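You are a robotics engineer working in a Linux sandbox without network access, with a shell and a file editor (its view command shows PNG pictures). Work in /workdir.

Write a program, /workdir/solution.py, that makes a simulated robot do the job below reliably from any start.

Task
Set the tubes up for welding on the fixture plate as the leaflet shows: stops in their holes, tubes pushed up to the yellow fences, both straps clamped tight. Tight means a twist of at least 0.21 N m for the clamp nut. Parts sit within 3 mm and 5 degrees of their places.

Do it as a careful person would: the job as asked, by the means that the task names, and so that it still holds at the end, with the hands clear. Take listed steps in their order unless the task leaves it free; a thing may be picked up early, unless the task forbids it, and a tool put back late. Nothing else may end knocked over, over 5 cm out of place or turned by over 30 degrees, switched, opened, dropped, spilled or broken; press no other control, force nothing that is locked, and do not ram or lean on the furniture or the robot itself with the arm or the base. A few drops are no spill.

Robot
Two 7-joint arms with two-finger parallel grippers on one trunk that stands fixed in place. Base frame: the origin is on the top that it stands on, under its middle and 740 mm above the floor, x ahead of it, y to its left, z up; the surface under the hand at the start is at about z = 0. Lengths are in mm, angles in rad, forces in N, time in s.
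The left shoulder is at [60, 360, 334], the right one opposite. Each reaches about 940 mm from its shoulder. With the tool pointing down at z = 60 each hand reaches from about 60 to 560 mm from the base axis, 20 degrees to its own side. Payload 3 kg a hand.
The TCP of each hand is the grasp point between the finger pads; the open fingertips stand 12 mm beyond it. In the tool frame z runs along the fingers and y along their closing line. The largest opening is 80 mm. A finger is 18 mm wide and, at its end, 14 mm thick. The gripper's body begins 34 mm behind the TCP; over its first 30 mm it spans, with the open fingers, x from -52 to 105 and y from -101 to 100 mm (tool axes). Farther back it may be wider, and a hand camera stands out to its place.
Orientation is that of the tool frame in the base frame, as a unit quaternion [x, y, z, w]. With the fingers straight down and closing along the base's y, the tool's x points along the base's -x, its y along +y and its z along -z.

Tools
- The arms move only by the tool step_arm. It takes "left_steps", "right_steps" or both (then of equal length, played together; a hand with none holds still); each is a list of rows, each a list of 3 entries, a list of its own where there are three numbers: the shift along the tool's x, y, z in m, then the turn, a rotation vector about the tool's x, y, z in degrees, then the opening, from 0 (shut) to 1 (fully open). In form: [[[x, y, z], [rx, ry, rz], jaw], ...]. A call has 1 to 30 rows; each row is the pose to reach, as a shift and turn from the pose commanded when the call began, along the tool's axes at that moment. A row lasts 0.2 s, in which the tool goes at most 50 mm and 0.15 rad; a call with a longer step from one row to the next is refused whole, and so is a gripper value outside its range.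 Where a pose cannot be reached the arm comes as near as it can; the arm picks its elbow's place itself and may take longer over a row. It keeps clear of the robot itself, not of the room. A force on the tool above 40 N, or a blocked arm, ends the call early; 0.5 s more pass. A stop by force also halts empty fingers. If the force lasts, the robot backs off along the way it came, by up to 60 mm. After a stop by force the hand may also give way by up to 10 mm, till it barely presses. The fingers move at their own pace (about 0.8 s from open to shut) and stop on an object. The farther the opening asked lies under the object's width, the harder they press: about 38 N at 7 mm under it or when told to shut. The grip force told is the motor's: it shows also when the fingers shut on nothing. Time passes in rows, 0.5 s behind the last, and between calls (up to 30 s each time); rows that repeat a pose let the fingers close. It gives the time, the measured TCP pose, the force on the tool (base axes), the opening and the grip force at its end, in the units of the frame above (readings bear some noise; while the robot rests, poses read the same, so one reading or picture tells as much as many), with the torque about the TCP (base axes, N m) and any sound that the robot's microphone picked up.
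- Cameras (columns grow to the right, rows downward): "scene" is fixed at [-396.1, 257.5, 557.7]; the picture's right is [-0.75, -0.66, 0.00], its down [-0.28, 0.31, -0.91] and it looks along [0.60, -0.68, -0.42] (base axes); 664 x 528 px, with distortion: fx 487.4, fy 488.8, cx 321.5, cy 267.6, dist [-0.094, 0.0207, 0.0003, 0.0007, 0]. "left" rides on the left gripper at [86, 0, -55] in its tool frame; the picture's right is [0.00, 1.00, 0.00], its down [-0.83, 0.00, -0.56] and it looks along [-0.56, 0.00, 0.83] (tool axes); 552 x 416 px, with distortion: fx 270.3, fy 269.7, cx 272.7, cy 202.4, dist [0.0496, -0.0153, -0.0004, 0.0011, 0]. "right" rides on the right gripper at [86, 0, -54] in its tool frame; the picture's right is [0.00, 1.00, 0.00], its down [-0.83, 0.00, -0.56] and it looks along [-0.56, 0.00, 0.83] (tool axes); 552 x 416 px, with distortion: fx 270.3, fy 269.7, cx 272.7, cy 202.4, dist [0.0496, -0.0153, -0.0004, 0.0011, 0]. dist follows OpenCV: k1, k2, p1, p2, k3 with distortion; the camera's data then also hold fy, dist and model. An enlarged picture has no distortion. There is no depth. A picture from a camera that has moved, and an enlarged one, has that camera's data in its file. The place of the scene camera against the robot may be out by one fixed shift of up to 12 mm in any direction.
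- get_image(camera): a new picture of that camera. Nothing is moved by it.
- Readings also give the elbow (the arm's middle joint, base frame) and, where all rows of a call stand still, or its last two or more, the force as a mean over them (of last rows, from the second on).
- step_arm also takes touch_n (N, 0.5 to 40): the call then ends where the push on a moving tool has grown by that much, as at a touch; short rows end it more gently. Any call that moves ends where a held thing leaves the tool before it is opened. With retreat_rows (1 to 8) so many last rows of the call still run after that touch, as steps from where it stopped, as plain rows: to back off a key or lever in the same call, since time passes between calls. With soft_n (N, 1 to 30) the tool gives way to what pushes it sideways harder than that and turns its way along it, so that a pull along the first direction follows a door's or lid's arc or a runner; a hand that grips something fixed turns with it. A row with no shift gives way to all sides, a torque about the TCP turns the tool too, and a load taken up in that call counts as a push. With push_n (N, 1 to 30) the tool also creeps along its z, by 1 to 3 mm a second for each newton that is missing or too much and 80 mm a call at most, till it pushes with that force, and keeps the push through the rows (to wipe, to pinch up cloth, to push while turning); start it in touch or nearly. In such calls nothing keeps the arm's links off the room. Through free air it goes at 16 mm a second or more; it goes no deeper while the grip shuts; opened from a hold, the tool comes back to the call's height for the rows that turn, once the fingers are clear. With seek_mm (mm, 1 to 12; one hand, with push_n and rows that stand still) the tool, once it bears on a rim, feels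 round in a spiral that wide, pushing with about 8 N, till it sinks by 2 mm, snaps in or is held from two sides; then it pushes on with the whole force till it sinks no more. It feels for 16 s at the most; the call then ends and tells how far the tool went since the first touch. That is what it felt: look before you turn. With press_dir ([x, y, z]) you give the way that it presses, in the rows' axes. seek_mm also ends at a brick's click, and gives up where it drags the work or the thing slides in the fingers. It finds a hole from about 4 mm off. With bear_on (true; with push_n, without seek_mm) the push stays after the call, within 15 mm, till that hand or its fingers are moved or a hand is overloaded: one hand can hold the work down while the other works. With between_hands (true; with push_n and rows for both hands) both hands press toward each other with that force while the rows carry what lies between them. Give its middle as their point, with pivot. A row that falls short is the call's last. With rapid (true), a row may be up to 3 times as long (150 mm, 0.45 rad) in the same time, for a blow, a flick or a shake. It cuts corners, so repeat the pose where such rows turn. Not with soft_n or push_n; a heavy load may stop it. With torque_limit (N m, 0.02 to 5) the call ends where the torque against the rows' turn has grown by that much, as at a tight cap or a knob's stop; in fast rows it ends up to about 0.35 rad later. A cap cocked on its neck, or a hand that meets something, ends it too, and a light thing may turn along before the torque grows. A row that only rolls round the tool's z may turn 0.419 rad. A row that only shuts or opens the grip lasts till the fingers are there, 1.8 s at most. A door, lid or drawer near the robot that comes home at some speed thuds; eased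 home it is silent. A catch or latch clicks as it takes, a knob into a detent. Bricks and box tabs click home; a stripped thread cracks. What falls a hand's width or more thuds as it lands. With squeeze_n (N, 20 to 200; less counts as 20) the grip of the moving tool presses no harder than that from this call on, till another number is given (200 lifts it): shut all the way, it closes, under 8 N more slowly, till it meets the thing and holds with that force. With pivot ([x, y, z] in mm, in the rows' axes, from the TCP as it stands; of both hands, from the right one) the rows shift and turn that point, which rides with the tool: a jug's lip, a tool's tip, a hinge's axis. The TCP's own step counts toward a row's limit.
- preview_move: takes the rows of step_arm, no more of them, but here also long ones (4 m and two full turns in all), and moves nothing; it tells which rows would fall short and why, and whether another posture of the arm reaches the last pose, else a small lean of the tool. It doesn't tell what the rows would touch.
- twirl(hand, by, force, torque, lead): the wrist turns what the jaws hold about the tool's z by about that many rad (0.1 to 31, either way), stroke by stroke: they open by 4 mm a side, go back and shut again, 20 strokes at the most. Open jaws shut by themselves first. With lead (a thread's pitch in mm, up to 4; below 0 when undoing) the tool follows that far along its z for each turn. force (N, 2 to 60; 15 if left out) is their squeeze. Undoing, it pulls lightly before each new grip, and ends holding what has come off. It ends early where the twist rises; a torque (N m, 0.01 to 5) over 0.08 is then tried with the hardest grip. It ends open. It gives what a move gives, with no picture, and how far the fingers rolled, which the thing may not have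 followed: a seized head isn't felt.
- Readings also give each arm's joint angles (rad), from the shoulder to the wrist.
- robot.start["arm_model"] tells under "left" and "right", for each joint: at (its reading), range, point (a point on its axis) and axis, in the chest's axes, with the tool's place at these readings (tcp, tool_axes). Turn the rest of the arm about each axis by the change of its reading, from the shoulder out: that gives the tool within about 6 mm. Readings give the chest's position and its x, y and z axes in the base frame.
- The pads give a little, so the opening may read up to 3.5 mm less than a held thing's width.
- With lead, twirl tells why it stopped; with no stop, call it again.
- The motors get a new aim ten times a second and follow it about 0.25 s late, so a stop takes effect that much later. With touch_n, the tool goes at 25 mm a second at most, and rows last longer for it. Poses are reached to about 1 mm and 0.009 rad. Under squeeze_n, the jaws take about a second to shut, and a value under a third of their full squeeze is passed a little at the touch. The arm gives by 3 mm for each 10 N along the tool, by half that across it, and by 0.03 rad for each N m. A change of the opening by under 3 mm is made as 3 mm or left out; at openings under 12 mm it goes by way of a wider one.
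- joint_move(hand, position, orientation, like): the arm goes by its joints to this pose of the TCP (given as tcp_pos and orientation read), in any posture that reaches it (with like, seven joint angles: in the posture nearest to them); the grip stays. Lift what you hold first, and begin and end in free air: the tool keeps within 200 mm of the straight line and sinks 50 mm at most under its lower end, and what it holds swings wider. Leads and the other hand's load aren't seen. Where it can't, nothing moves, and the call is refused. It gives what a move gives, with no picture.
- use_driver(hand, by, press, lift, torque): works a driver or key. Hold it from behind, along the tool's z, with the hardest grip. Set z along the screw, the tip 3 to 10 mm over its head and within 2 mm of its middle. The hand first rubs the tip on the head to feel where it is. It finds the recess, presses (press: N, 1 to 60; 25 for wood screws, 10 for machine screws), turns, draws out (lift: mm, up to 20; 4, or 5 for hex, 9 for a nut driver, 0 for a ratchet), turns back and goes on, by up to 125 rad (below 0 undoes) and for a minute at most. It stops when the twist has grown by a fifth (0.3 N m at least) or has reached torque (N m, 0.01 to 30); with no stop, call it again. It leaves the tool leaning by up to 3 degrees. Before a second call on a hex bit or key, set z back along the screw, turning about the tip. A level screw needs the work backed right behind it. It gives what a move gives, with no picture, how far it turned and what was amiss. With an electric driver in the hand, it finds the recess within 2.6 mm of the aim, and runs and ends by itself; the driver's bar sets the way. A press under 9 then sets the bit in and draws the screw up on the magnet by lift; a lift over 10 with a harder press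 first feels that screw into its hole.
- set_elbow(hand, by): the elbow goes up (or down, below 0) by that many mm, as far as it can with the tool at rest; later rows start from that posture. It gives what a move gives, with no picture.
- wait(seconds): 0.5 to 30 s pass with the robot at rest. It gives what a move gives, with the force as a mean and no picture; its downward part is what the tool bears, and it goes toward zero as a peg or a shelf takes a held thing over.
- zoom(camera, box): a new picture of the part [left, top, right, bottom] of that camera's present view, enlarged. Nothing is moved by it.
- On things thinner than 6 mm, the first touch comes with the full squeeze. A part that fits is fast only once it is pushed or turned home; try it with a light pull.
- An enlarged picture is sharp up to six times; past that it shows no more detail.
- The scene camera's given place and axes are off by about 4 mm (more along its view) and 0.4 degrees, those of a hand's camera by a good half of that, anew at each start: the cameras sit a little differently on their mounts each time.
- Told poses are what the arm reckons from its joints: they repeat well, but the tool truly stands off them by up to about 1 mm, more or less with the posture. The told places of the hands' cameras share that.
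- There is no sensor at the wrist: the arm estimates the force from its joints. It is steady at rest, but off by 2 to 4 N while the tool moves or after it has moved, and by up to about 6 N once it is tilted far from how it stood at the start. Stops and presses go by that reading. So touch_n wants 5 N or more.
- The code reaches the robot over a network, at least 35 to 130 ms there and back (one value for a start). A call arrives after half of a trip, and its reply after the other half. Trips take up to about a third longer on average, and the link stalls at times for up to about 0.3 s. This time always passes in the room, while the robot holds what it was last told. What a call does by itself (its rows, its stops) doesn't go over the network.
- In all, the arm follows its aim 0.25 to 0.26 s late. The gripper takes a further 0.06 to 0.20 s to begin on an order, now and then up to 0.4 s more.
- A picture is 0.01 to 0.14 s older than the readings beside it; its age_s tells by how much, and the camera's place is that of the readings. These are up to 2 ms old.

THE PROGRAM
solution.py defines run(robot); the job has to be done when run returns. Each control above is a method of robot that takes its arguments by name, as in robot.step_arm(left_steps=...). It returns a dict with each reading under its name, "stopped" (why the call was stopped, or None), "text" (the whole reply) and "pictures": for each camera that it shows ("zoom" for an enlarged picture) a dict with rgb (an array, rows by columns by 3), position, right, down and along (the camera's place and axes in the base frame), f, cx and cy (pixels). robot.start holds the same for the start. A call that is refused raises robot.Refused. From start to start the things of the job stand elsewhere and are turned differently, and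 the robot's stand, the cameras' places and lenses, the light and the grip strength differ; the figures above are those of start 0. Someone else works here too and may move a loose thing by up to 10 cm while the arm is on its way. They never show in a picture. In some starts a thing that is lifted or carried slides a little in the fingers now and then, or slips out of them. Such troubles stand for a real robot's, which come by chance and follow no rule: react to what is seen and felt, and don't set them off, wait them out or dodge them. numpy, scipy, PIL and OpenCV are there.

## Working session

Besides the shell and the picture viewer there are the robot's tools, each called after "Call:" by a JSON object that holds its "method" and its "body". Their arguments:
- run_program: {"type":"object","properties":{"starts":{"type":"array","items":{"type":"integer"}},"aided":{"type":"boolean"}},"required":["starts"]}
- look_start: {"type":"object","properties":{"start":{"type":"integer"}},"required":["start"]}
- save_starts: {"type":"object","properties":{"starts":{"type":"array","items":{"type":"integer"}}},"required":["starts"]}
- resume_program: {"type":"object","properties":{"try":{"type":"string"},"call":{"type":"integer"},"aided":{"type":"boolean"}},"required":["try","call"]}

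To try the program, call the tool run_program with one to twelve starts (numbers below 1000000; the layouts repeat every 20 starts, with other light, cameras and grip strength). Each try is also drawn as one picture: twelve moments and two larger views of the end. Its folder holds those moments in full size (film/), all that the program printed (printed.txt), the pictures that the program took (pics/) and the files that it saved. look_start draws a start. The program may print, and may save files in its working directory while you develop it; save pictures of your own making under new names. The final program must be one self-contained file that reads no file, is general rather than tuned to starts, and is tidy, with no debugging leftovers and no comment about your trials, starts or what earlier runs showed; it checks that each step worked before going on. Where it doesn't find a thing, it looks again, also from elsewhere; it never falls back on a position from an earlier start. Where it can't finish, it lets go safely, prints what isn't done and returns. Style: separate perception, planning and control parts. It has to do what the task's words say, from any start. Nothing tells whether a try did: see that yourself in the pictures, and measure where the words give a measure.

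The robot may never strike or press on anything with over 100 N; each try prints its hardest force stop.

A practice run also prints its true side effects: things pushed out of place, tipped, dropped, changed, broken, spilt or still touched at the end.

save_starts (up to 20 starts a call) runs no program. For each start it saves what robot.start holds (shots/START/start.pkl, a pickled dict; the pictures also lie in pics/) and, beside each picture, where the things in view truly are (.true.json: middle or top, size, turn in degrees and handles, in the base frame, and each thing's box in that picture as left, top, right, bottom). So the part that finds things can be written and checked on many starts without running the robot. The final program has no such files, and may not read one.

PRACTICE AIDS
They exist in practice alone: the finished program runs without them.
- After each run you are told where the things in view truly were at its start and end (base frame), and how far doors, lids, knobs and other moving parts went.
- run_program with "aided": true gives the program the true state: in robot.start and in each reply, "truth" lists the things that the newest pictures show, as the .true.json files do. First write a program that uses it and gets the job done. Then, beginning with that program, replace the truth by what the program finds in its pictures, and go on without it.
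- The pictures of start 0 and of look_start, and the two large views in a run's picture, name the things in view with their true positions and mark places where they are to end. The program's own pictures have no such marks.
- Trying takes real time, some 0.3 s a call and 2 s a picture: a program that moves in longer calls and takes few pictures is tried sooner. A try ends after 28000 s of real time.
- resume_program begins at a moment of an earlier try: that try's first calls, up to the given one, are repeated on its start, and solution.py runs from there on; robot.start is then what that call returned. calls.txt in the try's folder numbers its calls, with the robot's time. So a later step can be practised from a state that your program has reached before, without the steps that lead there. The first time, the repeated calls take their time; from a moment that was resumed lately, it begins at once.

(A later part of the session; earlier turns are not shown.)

```bash
cd /workdir && ls && wc -l src/*.py && cat build.sh && cat exp/debug.py && ls runs | tail -25
```

```text
__pycache__
build.sh
core.py
data
data2
exp
kin1.py
lib0.py
mont.py
pics
runs
shots
solution.py
src
start0
tools
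v
    14 src/00_head.py
   136 src/10_geometry.py
   254 src/20_things.py
   168 src/25_arm_model.py
   356 src/30_views.py
   479 src/35_survey.py
   219 src/45_paths.py
   613 src/50_handling.py
   105 src/60_control.py
   244 src/62_hand.py
   183 src/70_lookout.py
   450 src/80_job.py
  3221 total
#!/bin/bash
# usage: build.sh [extra files appended]
cd /workdir; cat src/*.py "$@" > solution.py; cat src/*.py > core.py; python3 -m py_compile solution.py


# ---- development only: logging to log.txt and saving of views ----
import pickle, time, builtins, re
Arm.force=property(lambda a:np.array(a.reply.get(a.side+'_mean force',a.reply[a.side+'_contact_force']))); Arm.torque=property(lambda a:np.array(a.reply[a.side+'_torque']))
np.set_printoptions(precision=2,suppress=True,linewidth=200)
_log=open('log.txt','w'); _J=[None]; _n=[0]
def log(*a):
    j=_J[0]; builtins.print('%4.0f'%(j.hand.reply.get('clock',0) if j else 0),*a,file=_log,flush=True)
def print(*a):
    log('PRINT',*a)
    if a[0][:1].isupper(): builtins.print(a[0][:130])
def _wrap(cls,name,before=None,after=None):
    f=getattr(cls,name) if cls else globals()[name]
    def g(*a,**k):
        if before: before(*a,**k)
        t=time.time(); r=f(*a,**k)
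        if after: after(r,time.time()-t,*a,**k)
        return r
    setattr(cls,name,g) if cls else globals().__setitem__(name,g)
def _why(a): return re.sub(r'stopped |\(right hand\)|; the commanded pose.*|the force on the tool ','',a.reply['stopped'] or '')[:170]+' '.join(re.findall(r'[^\n]*out of reach[^\n]*',a.reply['text']))[:150]
def _pitch(t): return round(float(np.degrees(np.arccos(-t.R[2,2].clip(-1,1))*np.sign(t.R[2,0]))))
def _tool(t): return '(%.0f,%.0f,%.1f y%d p%d)'%(*t.p,np.degrees(np.arctan2(-t.R[0,1],t.R[1,1])),_pitch(t))
def _keep(v,dt,h,p):
    _n[0]+=1; v.n=_n[0]; d=dict(p); d.update(tool_p=h.pose.p,tool_R=h.pose.R,q=h.readings,opening=h.opening,mount=h.calibration.mount,offsets=h.calibration.offsets,wood=h.wood)
    j=_J[0]; d['parts']=[(x.kind.name,x.pose.p,x.pose.R,x.seat is not None) for x in j.scene.parts]; d['plate']=j.scene.plate and (j.scene.plate.p,j.scene.plate.R)
    d['held']=h.held and (h.held.kind.name,h.held.pose.p,h.held.pose.R)
    pickle.dump(d,open('v%03d.pkl'%_n[0],'wb'))
_wrap(Job,'run',lambda j:_J.__setitem__(0,j)); _wrap(Hand,'view_of',after=_keep)
_wrap(Lookout,'take_stock',after=lambda r,dt,l,v:log('stock v%d'%_n[0],'%.0fs'%dt,[len(l.scene.loose(k)) for k in KINDS],'plate',l.scene.plate.p,'clutter',[c.pose.p.round().tolist() for c in l.scene.clutter if c.pose.p[1]<l.scene.plate.p[1]+330]))
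_SEATS=STOP_SEATS+[FAR_TUBE_SEAT,NEAR_TUBE_SEAT]+SHORT_TUBE_SEATS+STRAP_SEATS+NUT_SEATS
def _dump(j):
    sc=j.scene; P=lambda p:(p.p,p.R); S=lambda l:[(P(s.pose),s.half,s.rounding) for s in l]
    return dict(plate=P(sc.plate),furniture=S(sc.furniture),clutter=S(sc.clutter),bench=sc.bench,bare=sc.bare,mount=j.hand.calibration.mount,offsets=j.hand.calibration.offsets,wood=j.hand.wood,clock=j.hand.reply.get('clock'),
        parts=[(KINDS.index(p.kind),P(p.pose),p.seat and [s is p.seat for s in _SEATS].index(True),p.done) for p in sc.parts])
def _load(j,d):
    sc=j.scene; S=lambda l:[Solid(Pose(*p),h,r) for p,h,r in l]
    sc.plate=Pose(*d['plate']); sc.furniture=S(d['furniture']); sc.clutter=S(d['clutter']); sc.bench=d['bench']; sc.bare=d['bare']; j.hand.calibration=Calibration(d['mount'],d.get('offsets',np.zeros(7))); j.hand.wood=d['wood']
    sc.parts=[Part(KINDS[k],Pose(*p),None if s is None else _SEATS[s],*dn) for k,p,s,*dn in d['parts']]
_ck=[0]
def _checkpoint(j,k,s):
    _ck[0]+=1; log('== put_in',k.name,s.p,'ck%d'%_ck[0]); pickle.dump(_dump(j),open('ck%d.pkl'%_ck[0],'wb'))
_wrap(Job,'put_in',_checkpoint); _wrap(Job,'tighten',lambda j,k,s:log('== tighten'))
if 'CHECKPOINT' in globals():
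    import base64
    Lookout.first_survey=lambda l:_load(_J[0],pickle.loads(base64.b64decode(CHECKPOINT)))
    rest_left_arm=lambda robot:None
_wrap(Job,'pick',lambda j,t:log('pick',t.part,'cost %.1f %.1f %.1f'%(t.grip.cost,t.pick.cost,t.place.cost),_tool(t.pick.tool),'->',_tool(t.place.tool),'open',t.pick.opening,t.place.opening),lambda r,dt,j,t:log('  picked w',j.hand.opening,'F',j.hand.force))
_wrap(None,'settle',after=lambda r,dt,p,v,s,*a:len(v)<3 and log('  settle v%d'%v[0].n,p.kind.name,'m %.2f s %.2f'%(r.match,r.seen),'d',r.part.pose.p-p.pose.p,'at',r.part.pose.p,'e %.2f'%r.ends))
_wrap(None,'fit_held',after=lambda r,dt,p,v:log('  held v%d'%v[0].n,'m %.2f s %.2f'%(r.match,r.seen),'d',(r.part.pose.p-p.pose.p)@v[0].tool.R,'deg',np.degrees(Rotation.from_matrix(r.part.pose.R@p.pose.R.T).as_rotvec()@v[0].tool.R),'e %.2f'%r.ends))
_wrap(None,'plate_shift',after=lambda r,dt,v,s:log('  shift',r[:2]))
_wrap(Hand,'close_in',after=lambda r,dt,h,w,*a,**k:log('  descend gap %.1f'%r,'off',(h.pose.p-w[-1].p)[:2],'cmd',h.commanded.p-w[-1].p,'deg %.2f'%np.degrees(np.linalg.norm(h.pose.twist_to(w[-1])[3:])),'F',h.force,_why(h)))
_wrap(Hand,'draw',after=lambda r,dt,h,a,b:log('  drawn',h.pose.p-b.p,'F',h.force,_why(h)))
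_wrap(Hand,'feel_for_stud',after=lambda r,dt,h:log('  seek',h.pose.p,'F',h.force,_why(h)))
_wrap(Lookout,'inspect',after=lambda r,dt,l,p,*a:log('  inspect v%d'%_n[0],p.kind.name,l.scene.plate.inverse()(p.pose.p)-(p.seat.p if p.seat else 0),'deg %.2f'%np.degrees(wrap(p.pose.yaw-l.scene.plate.yaw,np.pi/2))))
_wrap(Job,"shove",lambda j,s,**b:log("shove",b,s.station.opening,s.part,s.target.p-s.part.pose.p,_tool(s.station.way[2]),'cost %.1f'%s.station.cost))
_wrap(Job,'rake',lambda j,r:log('rake',r.part,r.stroke.target.p-r.part.pose.p,_tool(r.stroke.station.way[2]),'cost %.1f'%r.stroke.cost))
_wrap(Job,'drag',lambda j,s:log('drag',s.part,s.target.p-s.part.pose.p,_tool(s.station.way[2]),'cost %.1f'%s.station.cost))
_wrap(Arm,'play',after=lambda r,dt,a,p,**k:((not r and 'push_n' not in k and 'torque_limit' not in k) or k.get('touch_n',0)>10) and log('  play',r,a.pose.p,'want',p[-1].p,'F',a.force,_why(a)))
_wrap(Arm,'swing_to',after=lambda r,dt,a,q,*x:(not r or np.abs(a.joints-q).max()>0.2) and log('  swing',r,q,a.joints,a.reply['stopped']))
_wrap(Planner,'freeing',after=lambda r,dt,pl,p,*a:log('freeing',p,type(r).__name__,r and r.part,'%.0fs'%dt))
_wrap(Hand,'roll',after=lambda r,dt,h,c,a,*x,**k:(h.reply['stopped'] or abs(r-a)>0.1 or 0<a<2 or np.abs(h.pose.p-c)[:2].max()>1.5 or abs(h.pose.p-c)[2]>2) and log('  roll %.2f of %.2f'%(r,a),x[0],h.pose.p-c,k.get('torque_limit'),_why(h)[:60]))
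_wrap(Hand,'feel_nut',after=lambda r,dt,h,w:log('  felt %.1f'%r,'squeeze',h.squeeze,h.joints))
_wrap(Job,'tighten',after=lambda r,dt,j,k,s:log('  tight',j.hand.pose.p,j.hand.joints))
_wrap(Lookout,'review_seats',after=lambda r,dt,l,v:log('  review v%d'%_n[0],r,' '.join('%s(%.1f,%.1f,%.1f)'%(p.kind.name[:2],*(l.scene.plate.inverse()(p.pose.p)-p.seat.p)[:2],np.degrees(l.scene.off_seat(p,p.seat)[2])) for p in l.scene.parts if p.seat and not p.kind.is_round)))
_wrap(Hand,'creep',after=lambda r,dt,h,g,d,l:log('  creep left %.2f'%((g.p-h.pose.p)@d),'cmd %.2f'%((g.p-h.commanded.p)@d),'deg %.2f'%np.degrees(g.R[2]@g.twist_to(h.pose)[3:]),'F',h.force))
_wrap(Hand,'tuck_in',after=lambda r,dt,h,w,*a:log('  tucked',h.pose.p-w[-1].p,'F',h.force,'T',h.torque,_why(h)))
_wrap(Winder,'__init__',after=lambda r,dt,w,*a:log('  winder span %.2f'%w.span,w.posture,w.hand.pose.p-w.centre))
_D=[]
_wrap(Winder,'take_posture',lambda w:_D.append('%.2f/%.1f'%(np.abs(w.hand.joints-w.posture).max(),np.linalg.norm(w.hand.pose.p-w.centre))),lambda r,dt,w:_D.append(_D.pop()+'>%.1f'%np.linalg.norm(w.hand.pose.p-w.centre)))
_wrap(Winder,'prove',after=lambda *a:(log('  drift',*_D),_D.clear()))
class _Spy:
    """Records every joint_move: joints before and after, the time it took and the processor time before it."""
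    def __init__(s,r): s.__dict__.update(r=r,last=r.start,cpu=time.process_time(),legs=[])
    def __getattr__(s,n):
        f=getattr(s.r,n)
        if n not in('joint_move','step_arm'): return f
        def g(**k):
            cpu=time.process_time()-s.cpu; held=_J[0].hand.held and _J[0].hand.held.kind.name
            try: r=f(**k)
            except s.r.Refused as e:
                if n=='joint_move': s.legs.append((s.last['right_joint angles'],k['like'],None,held,None,cpu,str(e)))
                raise
            if n=='joint_move':
                s.legs.append((s.last['right_joint angles'],k['like'],r['right_joint angles'],held,r['clock']-s.last['clock'],cpu,r['text'][:200])); pickle.dump(s.legs,open('legs.pkl','wb'))
            s.last=r; s.cpu=time.process_time(); return r
        return g
def run(robot): Job(_Spy(robot)).run()
049_start124
049_start144
049_start146
049_start155
049_start218
050_start200
050_start201
050_start202
050_start203
050_start204
050_start205
050_start206
050_start207
050_start208
050_start209
050_start210
050_start211
051_start212
051_start213
051_start214
051_start215
051_start216
051_start217
051_start219
051_start238
```

```bash
cd /workdir && cat src/45_paths.py && cat src/60_control.py
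```

```text
# ======================================================================================
# Planning: clearances, postures and paths
# ======================================================================================

FAR = 80.0               # clearances beyond this do not matter
JOINT_WEIGHT = np.array([1.0, 1.0, 0.8, 1.0, 0.6, 0.6, 0.4])
SMOOTH_STEP = 0.6        # that a joint may turn between two poses of a way
NO_LOAD = np.zeros((0, 4))
TRAVEL_ROOM = 28.0
LINK_ROOM = 14.0         # that the arm's links always keep
EXPLORATIONS = 1200
UNFOLDED = np.array([1.9, 1.3])      # angles of the elbow and of the wrist
ANY_LOOSE_PART = block((-2000, 2000), (-2000, 2000), (-100, 25))


def clearances(balls, solids):
    """For each stack of balls, its least distance to each of the solids."""
    points, radius = balls[..., :3], balls[..., 3]
    columns, reach = np.ascontiguousarray(points.transpose(0, 2, 1)), radius.max(initial=0) + FAR
    low, high = columns.min(2) - reach, columns.max(2) + reach
    room = np.full((len(balls), len(solids)), FAR)
    for k, solid in enumerate(solids):
        lower, upper = solid.bounds()
        near = ((high > lower) & (low < upper)).all(1)
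        if near.any():
            room[near, k] = (solid.distance(points[near]) - radius[near]).min(1)
    return room


def clearance(balls, solids):
    return clearances(balls, solids).min(1, initial=FAR)


def hand_clearance(tools, opening, solids):
    """Least distance of the hand from the solids, at each tool pose."""
    balls = carried(hand_balls(opening, True), np.array([t.p for t in tools]),
                    np.array([t.R for t in tools]))
    return clearance(balls, solids)


def posture_room(joints, solids):
    """A measure in mm of how freely the arm stands: joint limits, itself and the room."""
    arm = Postures(joints)
    links = arm.link_balls()
    moving = np.concatenate([links[:, :-len(ELBOW_BALLS)], arm.on_tool(COARSE_HAND_BALLS)], 1)
    return np.minimum.reduce([250 * (arm.joint_room() - JOINT_MARGIN), arm.self_room(moving),
                              clearance(links, solids) - LINK_ROOM])


def joint_distance(a, b):
    return np.linalg.norm((a - b) * JOINT_WEIGHT, axis=-1)


def awkwardness(joints):
    """Grows as the elbow leaves its place above the shoulder and as the base turns back."""
    elbow = Postures(joints).elbow - SHOULDER
    return 0.01 * (327 - elbow[:, 2]) + np.maximum(np.abs(joints[:, [0, 2]]) - 1.5, 0).sum(1)


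def follow(joints, last, tool):
    """The postures that come of the given ones as the tool goes straight from pose to pose."""
    arm = Postures(joints)
    for share in (1 / 3, 2 / 3, 1, 1):
        arm = arm.toward(last.nudged(share * last.twist_to(tool)))
    return arm.q


def postures_along(tools, solids):
    """Postures at the first pose from which the arm passes freely through the rest.

    Returns them with the least room that is left on the way.
    """
    starts = joints = inverse_kinematics(tools[0])
    room = np.full(len(starts), FAR)
    for last, tool in zip([None] + tools, tools):
        if not len(starts):
            break
        reached = follow(joints, last, tool) if last else joints
        calm = 70 * (SMOOTH_STEP - np.abs(reached - joints).max(1))
        room = np.minimum.reduce([room, calm, posture_room(reached, solids)])
        follows = (room > 0) & (np.linalg.norm(Postures(reached).p - tool.p, axis=1) < 2)
        starts, joints, room = starts[follows], reached[follows], room[follows]
    return starts, room


def roll_range(joints, opening, solids):
    """By how much the hand is free to roll back and on about its own axis."""
    start, ends = Postures(joints), []
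    for pace in (-0.1, 0.1):
        steps = [start]
        for roll in pace * np.arange(1, 36):
            steps.append(steps[-1].toward(start.tool() @ Pose(R=rot_z(roll))))
        arm = Postures(np.vstack([step.q for step in steps]))
        links, hand = arm.link_balls(), arm.on_tool(hand_balls(opening, True))
        room = np.array([clearance(hand, solids + ROBOT_SOLIDS), arm.self_room(hand),
                         clearance(links, solids + ROBOT_SOLIDS) - LINK_ROOM,
                         arm.self_room(links[:, :-len(ELBOW_BALLS)]), 25 * arm.joint_room()])
        free = (room >= np.minimum(2.0, room[:, :1] - 0.3)).all(0)
        ends.append(pace * np.cumprod(free[1:]).sum())
    return np.array(ends)


class PathFinder:
    """Finds a joint-space path through free air for the arm and what it holds."""

    def __init__(self, solids, opening, load, start, goal):
        self.solids = [s for s in solids if s not in ROBOT_SOLIDS] + [ANY_LOOSE_PART]
        self.shape = np.vstack([hand_balls(opening, False), load])
        self.start, self.goal = start, goal
        self.ends = [(q, *(v[0] for v in self.room(Postures(q)))) for q in (start, goal)]
        self.rng = np.random.default_rng(0)

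    def room(self, arm):
        hand, links = arm.on_tool(self.shape), arm.link_balls()
        everything = np.concatenate([hand, links], 1)
        own = np.minimum(arm.self_room(everything[:, :-len(ELBOW_BALLS)]),
                         clearance(everything, ROBOT_SOLIDS))
        spare = 2 * (clearances(links, self.solids) - LINK_ROOM)
        return np.hstack([clearances(hand, self.solids), spare]), own

    def allowed(self, joints):
        """Which postures keep their distance; near the path's ends, as much as those do."""
        arm = Postures(joints)
        room, own = self.room(arm)
        wanted, wanted_own = TRAVEL_ROOM, 3.0
        for end, end_room, end_own in self.ends:
            away = joint_distance(arm.q, end)
            wanted = np.minimum(wanted, end_room - 3 - 0.3 * abs(end_room) + 20 * away[:, None])
            wanted_own = np.minimum(wanted_own, end_own - 1 + 10 * away)
        return ((room >= wanted).all(1) & (own >= wanted_own) & (arm.joint_room() > 0.02)
                & (arm.R[:, 2, 2] < -0.2) & (arm.p[:, 2] < 560))

    @staticmethod
    def line(a, b):
        return np.linspace(a, b, int(np.abs(b - a).max() / 0.04) + 2)[1:]

    def is_clear(self, a, b):
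        line = self.line(a, b)
        return self.allowed(line[::-5]).all() and self.allowed(line).all()

    def random_posture(self, spread):
        """One near the direct way, with the arm unfolded more or less."""
        joints = self.start + np.clip(self.rng.uniform(-0.3, 1.3), 0, 1) * (self.goal - self.start)
        joints[[3, 5]] += self.rng.uniform(-0.5, 1, 2).clip(0) * (UNFOLDED - joints[[3, 5]])
        return np.clip(joints + self.rng.normal(0, spread, 7), JOINT_LOW + 0.1, JOINT_HIGH - 0.1)

    def via_points(self, count):
        """Postures round the direct way, with the tool lifted and drawn away from the foot."""
        found = [self.start]
        for _ in range(count):
            joints = self.random_posture(0.15)
            tool = Postures(joints).tool()
            tool.p += unit((tool.p - SHOULDER) * (1, 1, 0)) * self.rng.uniform(-40, 80)
            tool.p[2] = max(tool.p[2], 90) + self.rng.uniform(0, 100)
            options = inverse_kinematics(tool, joints[6] + np.linspace(-0.6, 0.6, 7))
            if len(options):
                found.append(options[joint_distance(options, joints).argmin()])
        return list(np.array(found)[self.allowed(np.array(found))][1:])

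    def grow(self, tree, target):
        """Extends a tree of branches toward a posture; True if it gets there."""
        branch = tree[joint_distance(np.array([b[-1] for b in tree]), target).argmin()]
        line = self.line(branch[-1], target)
        for begin in range(0, len(line), 8):
            piece = line[begin:begin + 8]
            free = np.cumprod(self.allowed(piece)).sum()
            if free:
                branch = branch + [piece[free - 1]]
                tree.append(branch)
            if free < len(piece):
                return False
        return True

    def explore(self):
        """Grows trees from both ends till they meet; returns the postures on the way."""
        one, other = [[self.start]], [[self.goal]]
        for _ in range(EXPLORATIONS):
            one, other = sorted((other, one), key=len) if self.rng.random() < 0.7 else (other, one)
            self.grow(one, self.random_posture(self.rng.uniform(0.1, 0.9)))
            if self.grow(other, one[-1][-1]):
                return one[-1][1:] + other[-1][1:-1]
        return []

    def shortest(self, vias):
        """The shortest chain of clear legs over some of the via points, or None."""
        nodes, checked = np.array([self.start, self.goal] + vias), {}
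        cost = joint_distance(nodes[:, None], nodes[None]) + 0.25
        while True:
            _, before = dijkstra(cost, indices=0, return_predecessors=True)
            if before[1] < 0:
                return None
            chain = [1]
            while chain[0] != 0:
                chain.insert(0, before[chain[0]])
            for i, j in zip(chain, chain[1:]):
                if (i, j) not in checked:
                    checked[i, j] = self.is_clear(nodes[i], nodes[j])
                if not checked[i, j]:
                    cost[i, j] = cost[j, i] = 0
                    break
            else:
                return [q for i, j in zip(chain, chain[1:]) for q in split_leg(nodes[i], nodes[j])]

    def find(self):
        """The way points of a clear path, or None."""
        return (self.shortest([]) or self.shortest(self.via_points(40))
                or self.shortest(self.explore()))


def split_leg(a, b):
    """Way points of a leg, so close that the tool strays little from the lines between them."""
    p = Postures(np.linspace(a, b, 9)).p
    line = unit(p[-1] - p[0] + 1e-6)
    stray = np.linalg.norm(np.cross(p - p[0], line), axis=1).max()
    if stray < 130 and p[:, 2].min() > min(p[0, 2], p[-1, 2]) - 30:
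        return [b]
    return split_leg(a, (a + b) / 2) + split_leg((a + b) / 2, b)


# ======================================================================================
# Control
# ======================================================================================

ROW_TURN = 0.13
MAX_ROWS = 30
TOUCH, FIRM_TOUCH = 8.0, 13.0
SEATED = 2.0             # how far above the end of a way the hand may come to a stand
DRAG_PRESS = 5.5         # by which the hand aims below a part that it drags, for about 20 N
NUT_OPENING = 42.0
STROKE = 2.6             # that the hand rolls in one go
BINDING_TWIST = 0.42     # N m, that a running nut is not forced beyond
PROOF_TWIST = 0.25       # N m, that a tight nut has to withstand
PECKS = np.vstack([(0, 0, 0), 0.9 * circle(5)[[0, 2, 4, 1, 3]]])


class Arm:
    """One arm: keeps its latest readings and turns wanted poses into calls."""

    def __init__(self, robot, side):
        self.robot, self.side = robot, side
        self.calibration = Calibration()
        self.read(robot.start)
        self.commanded = self.pose
        self.jaw = min(self.opening / FULL_OPENING, 1.0)

    def read(self, reply):
        name = self.side + "_"
        self.reply = reply
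        self.readings = np.array(reply[name + "joint angles"], float)
        self.joints = self.readings + self.calibration.offsets
        axes = Rotation.from_quat(reply[name + "orientation"]).as_matrix()
        self.pose = self.calibration.corrected(Pose(reply[name + "tcp_pos"], axes), self.readings)
        self.opening = float(reply[name + "gripper_width"])

    def was_stopped(self, cause):
        return cause in (self.reply.get("stopped") or "")

    @property
    def is_blocked(self):
        return self.was_stopped("blocked")

    def rows(self, targets, step):
        """Rows that lead from the commanded pose through the targets in straight lines."""
        rows, last = [], self.commanded
        for target in targets:
            twist = last.twist_to(target)
            count = int(max(np.linalg.norm(twist[:3]) / step,
                            np.linalg.norm(twist[3:]) / ROW_TURN)) + 1
            rows += [last.nudged(twist * (k + 1) / count) for k in range(count)]
            last = target
        return rows

    def encode(self, poses):
        twists = [self.commanded.twist_to(pose) for pose in poses]
        return {self.side + "_steps": [[(t[:3] / 1000).tolist(), np.degrees(t[3:]).tolist(),
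                                        self.jaw] for t in twists]}

    def play(self, poses, **options):
        """Runs the rows; False if they were stopped or fell short."""
        for begin in range(0, len(poses), MAX_ROWS):
            part = poses[begin:begin + MAX_ROWS]
            try:
                self.read(self.robot.step_arm(**self.encode(part), **options))
            except self.robot.Refused as refusal:
                raise Trouble(f"a move was refused ({refusal})") from refusal
            if self.reply["stopped"] or "out of reach" in self.reply["text"]:
                self.commanded = self.pose
                return False
            self.commanded = self.pose if "push_n" in options else part[-1]
        return True

    def move(self, *targets, step=20.0, rest=0, **options):
        """Moves in straight lines, by at most step mm a row, and rests for some rows."""
        rows = self.rows(targets, step)
        return self.play(rows + rows[-1:] * rest, **options)

    def reaches(self, *targets):
        """Asks the controller whether it could move through the targets."""
        rows = self.rows(targets, 12.0)
        rows = [rows[int(k)] for k in np.linspace(0, len(rows) - 1, min(len(rows), MAX_ROWS))]
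        return "fall short" not in self.robot.preview_move(**self.encode(rows))["text"]

    def set_opening(self, opening, **options):
        self.jaw = float(np.clip(opening / FULL_OPENING, 0, 1))
        self.play([self.commanded] * 2, **options)

    def swing_to(self, joints, halvings=4):
        """Goes to a posture by its joints, in shorter legs if a long one is refused.

        False if it is refused even so, or stopped.
        """
        readings = joints - self.calibration.offsets
        told = Postures(readings).tool()
        try:
            self.read(self.robot.joint_move(
                hand=self.side, position=told.p.tolist(), like=readings.tolist(),
                orientation=Rotation.from_matrix(told.R).as_quat().tolist()))
        except self.robot.Refused:
            return halvings > 0 and all(self.swing_to(posture, halvings - 1)
                                        for posture in ((self.joints + joints) / 2, joints))
        self.commanded = self.pose if self.reply["stopped"] else Postures(joints).tool()
        return not self.reply["stopped"]
```

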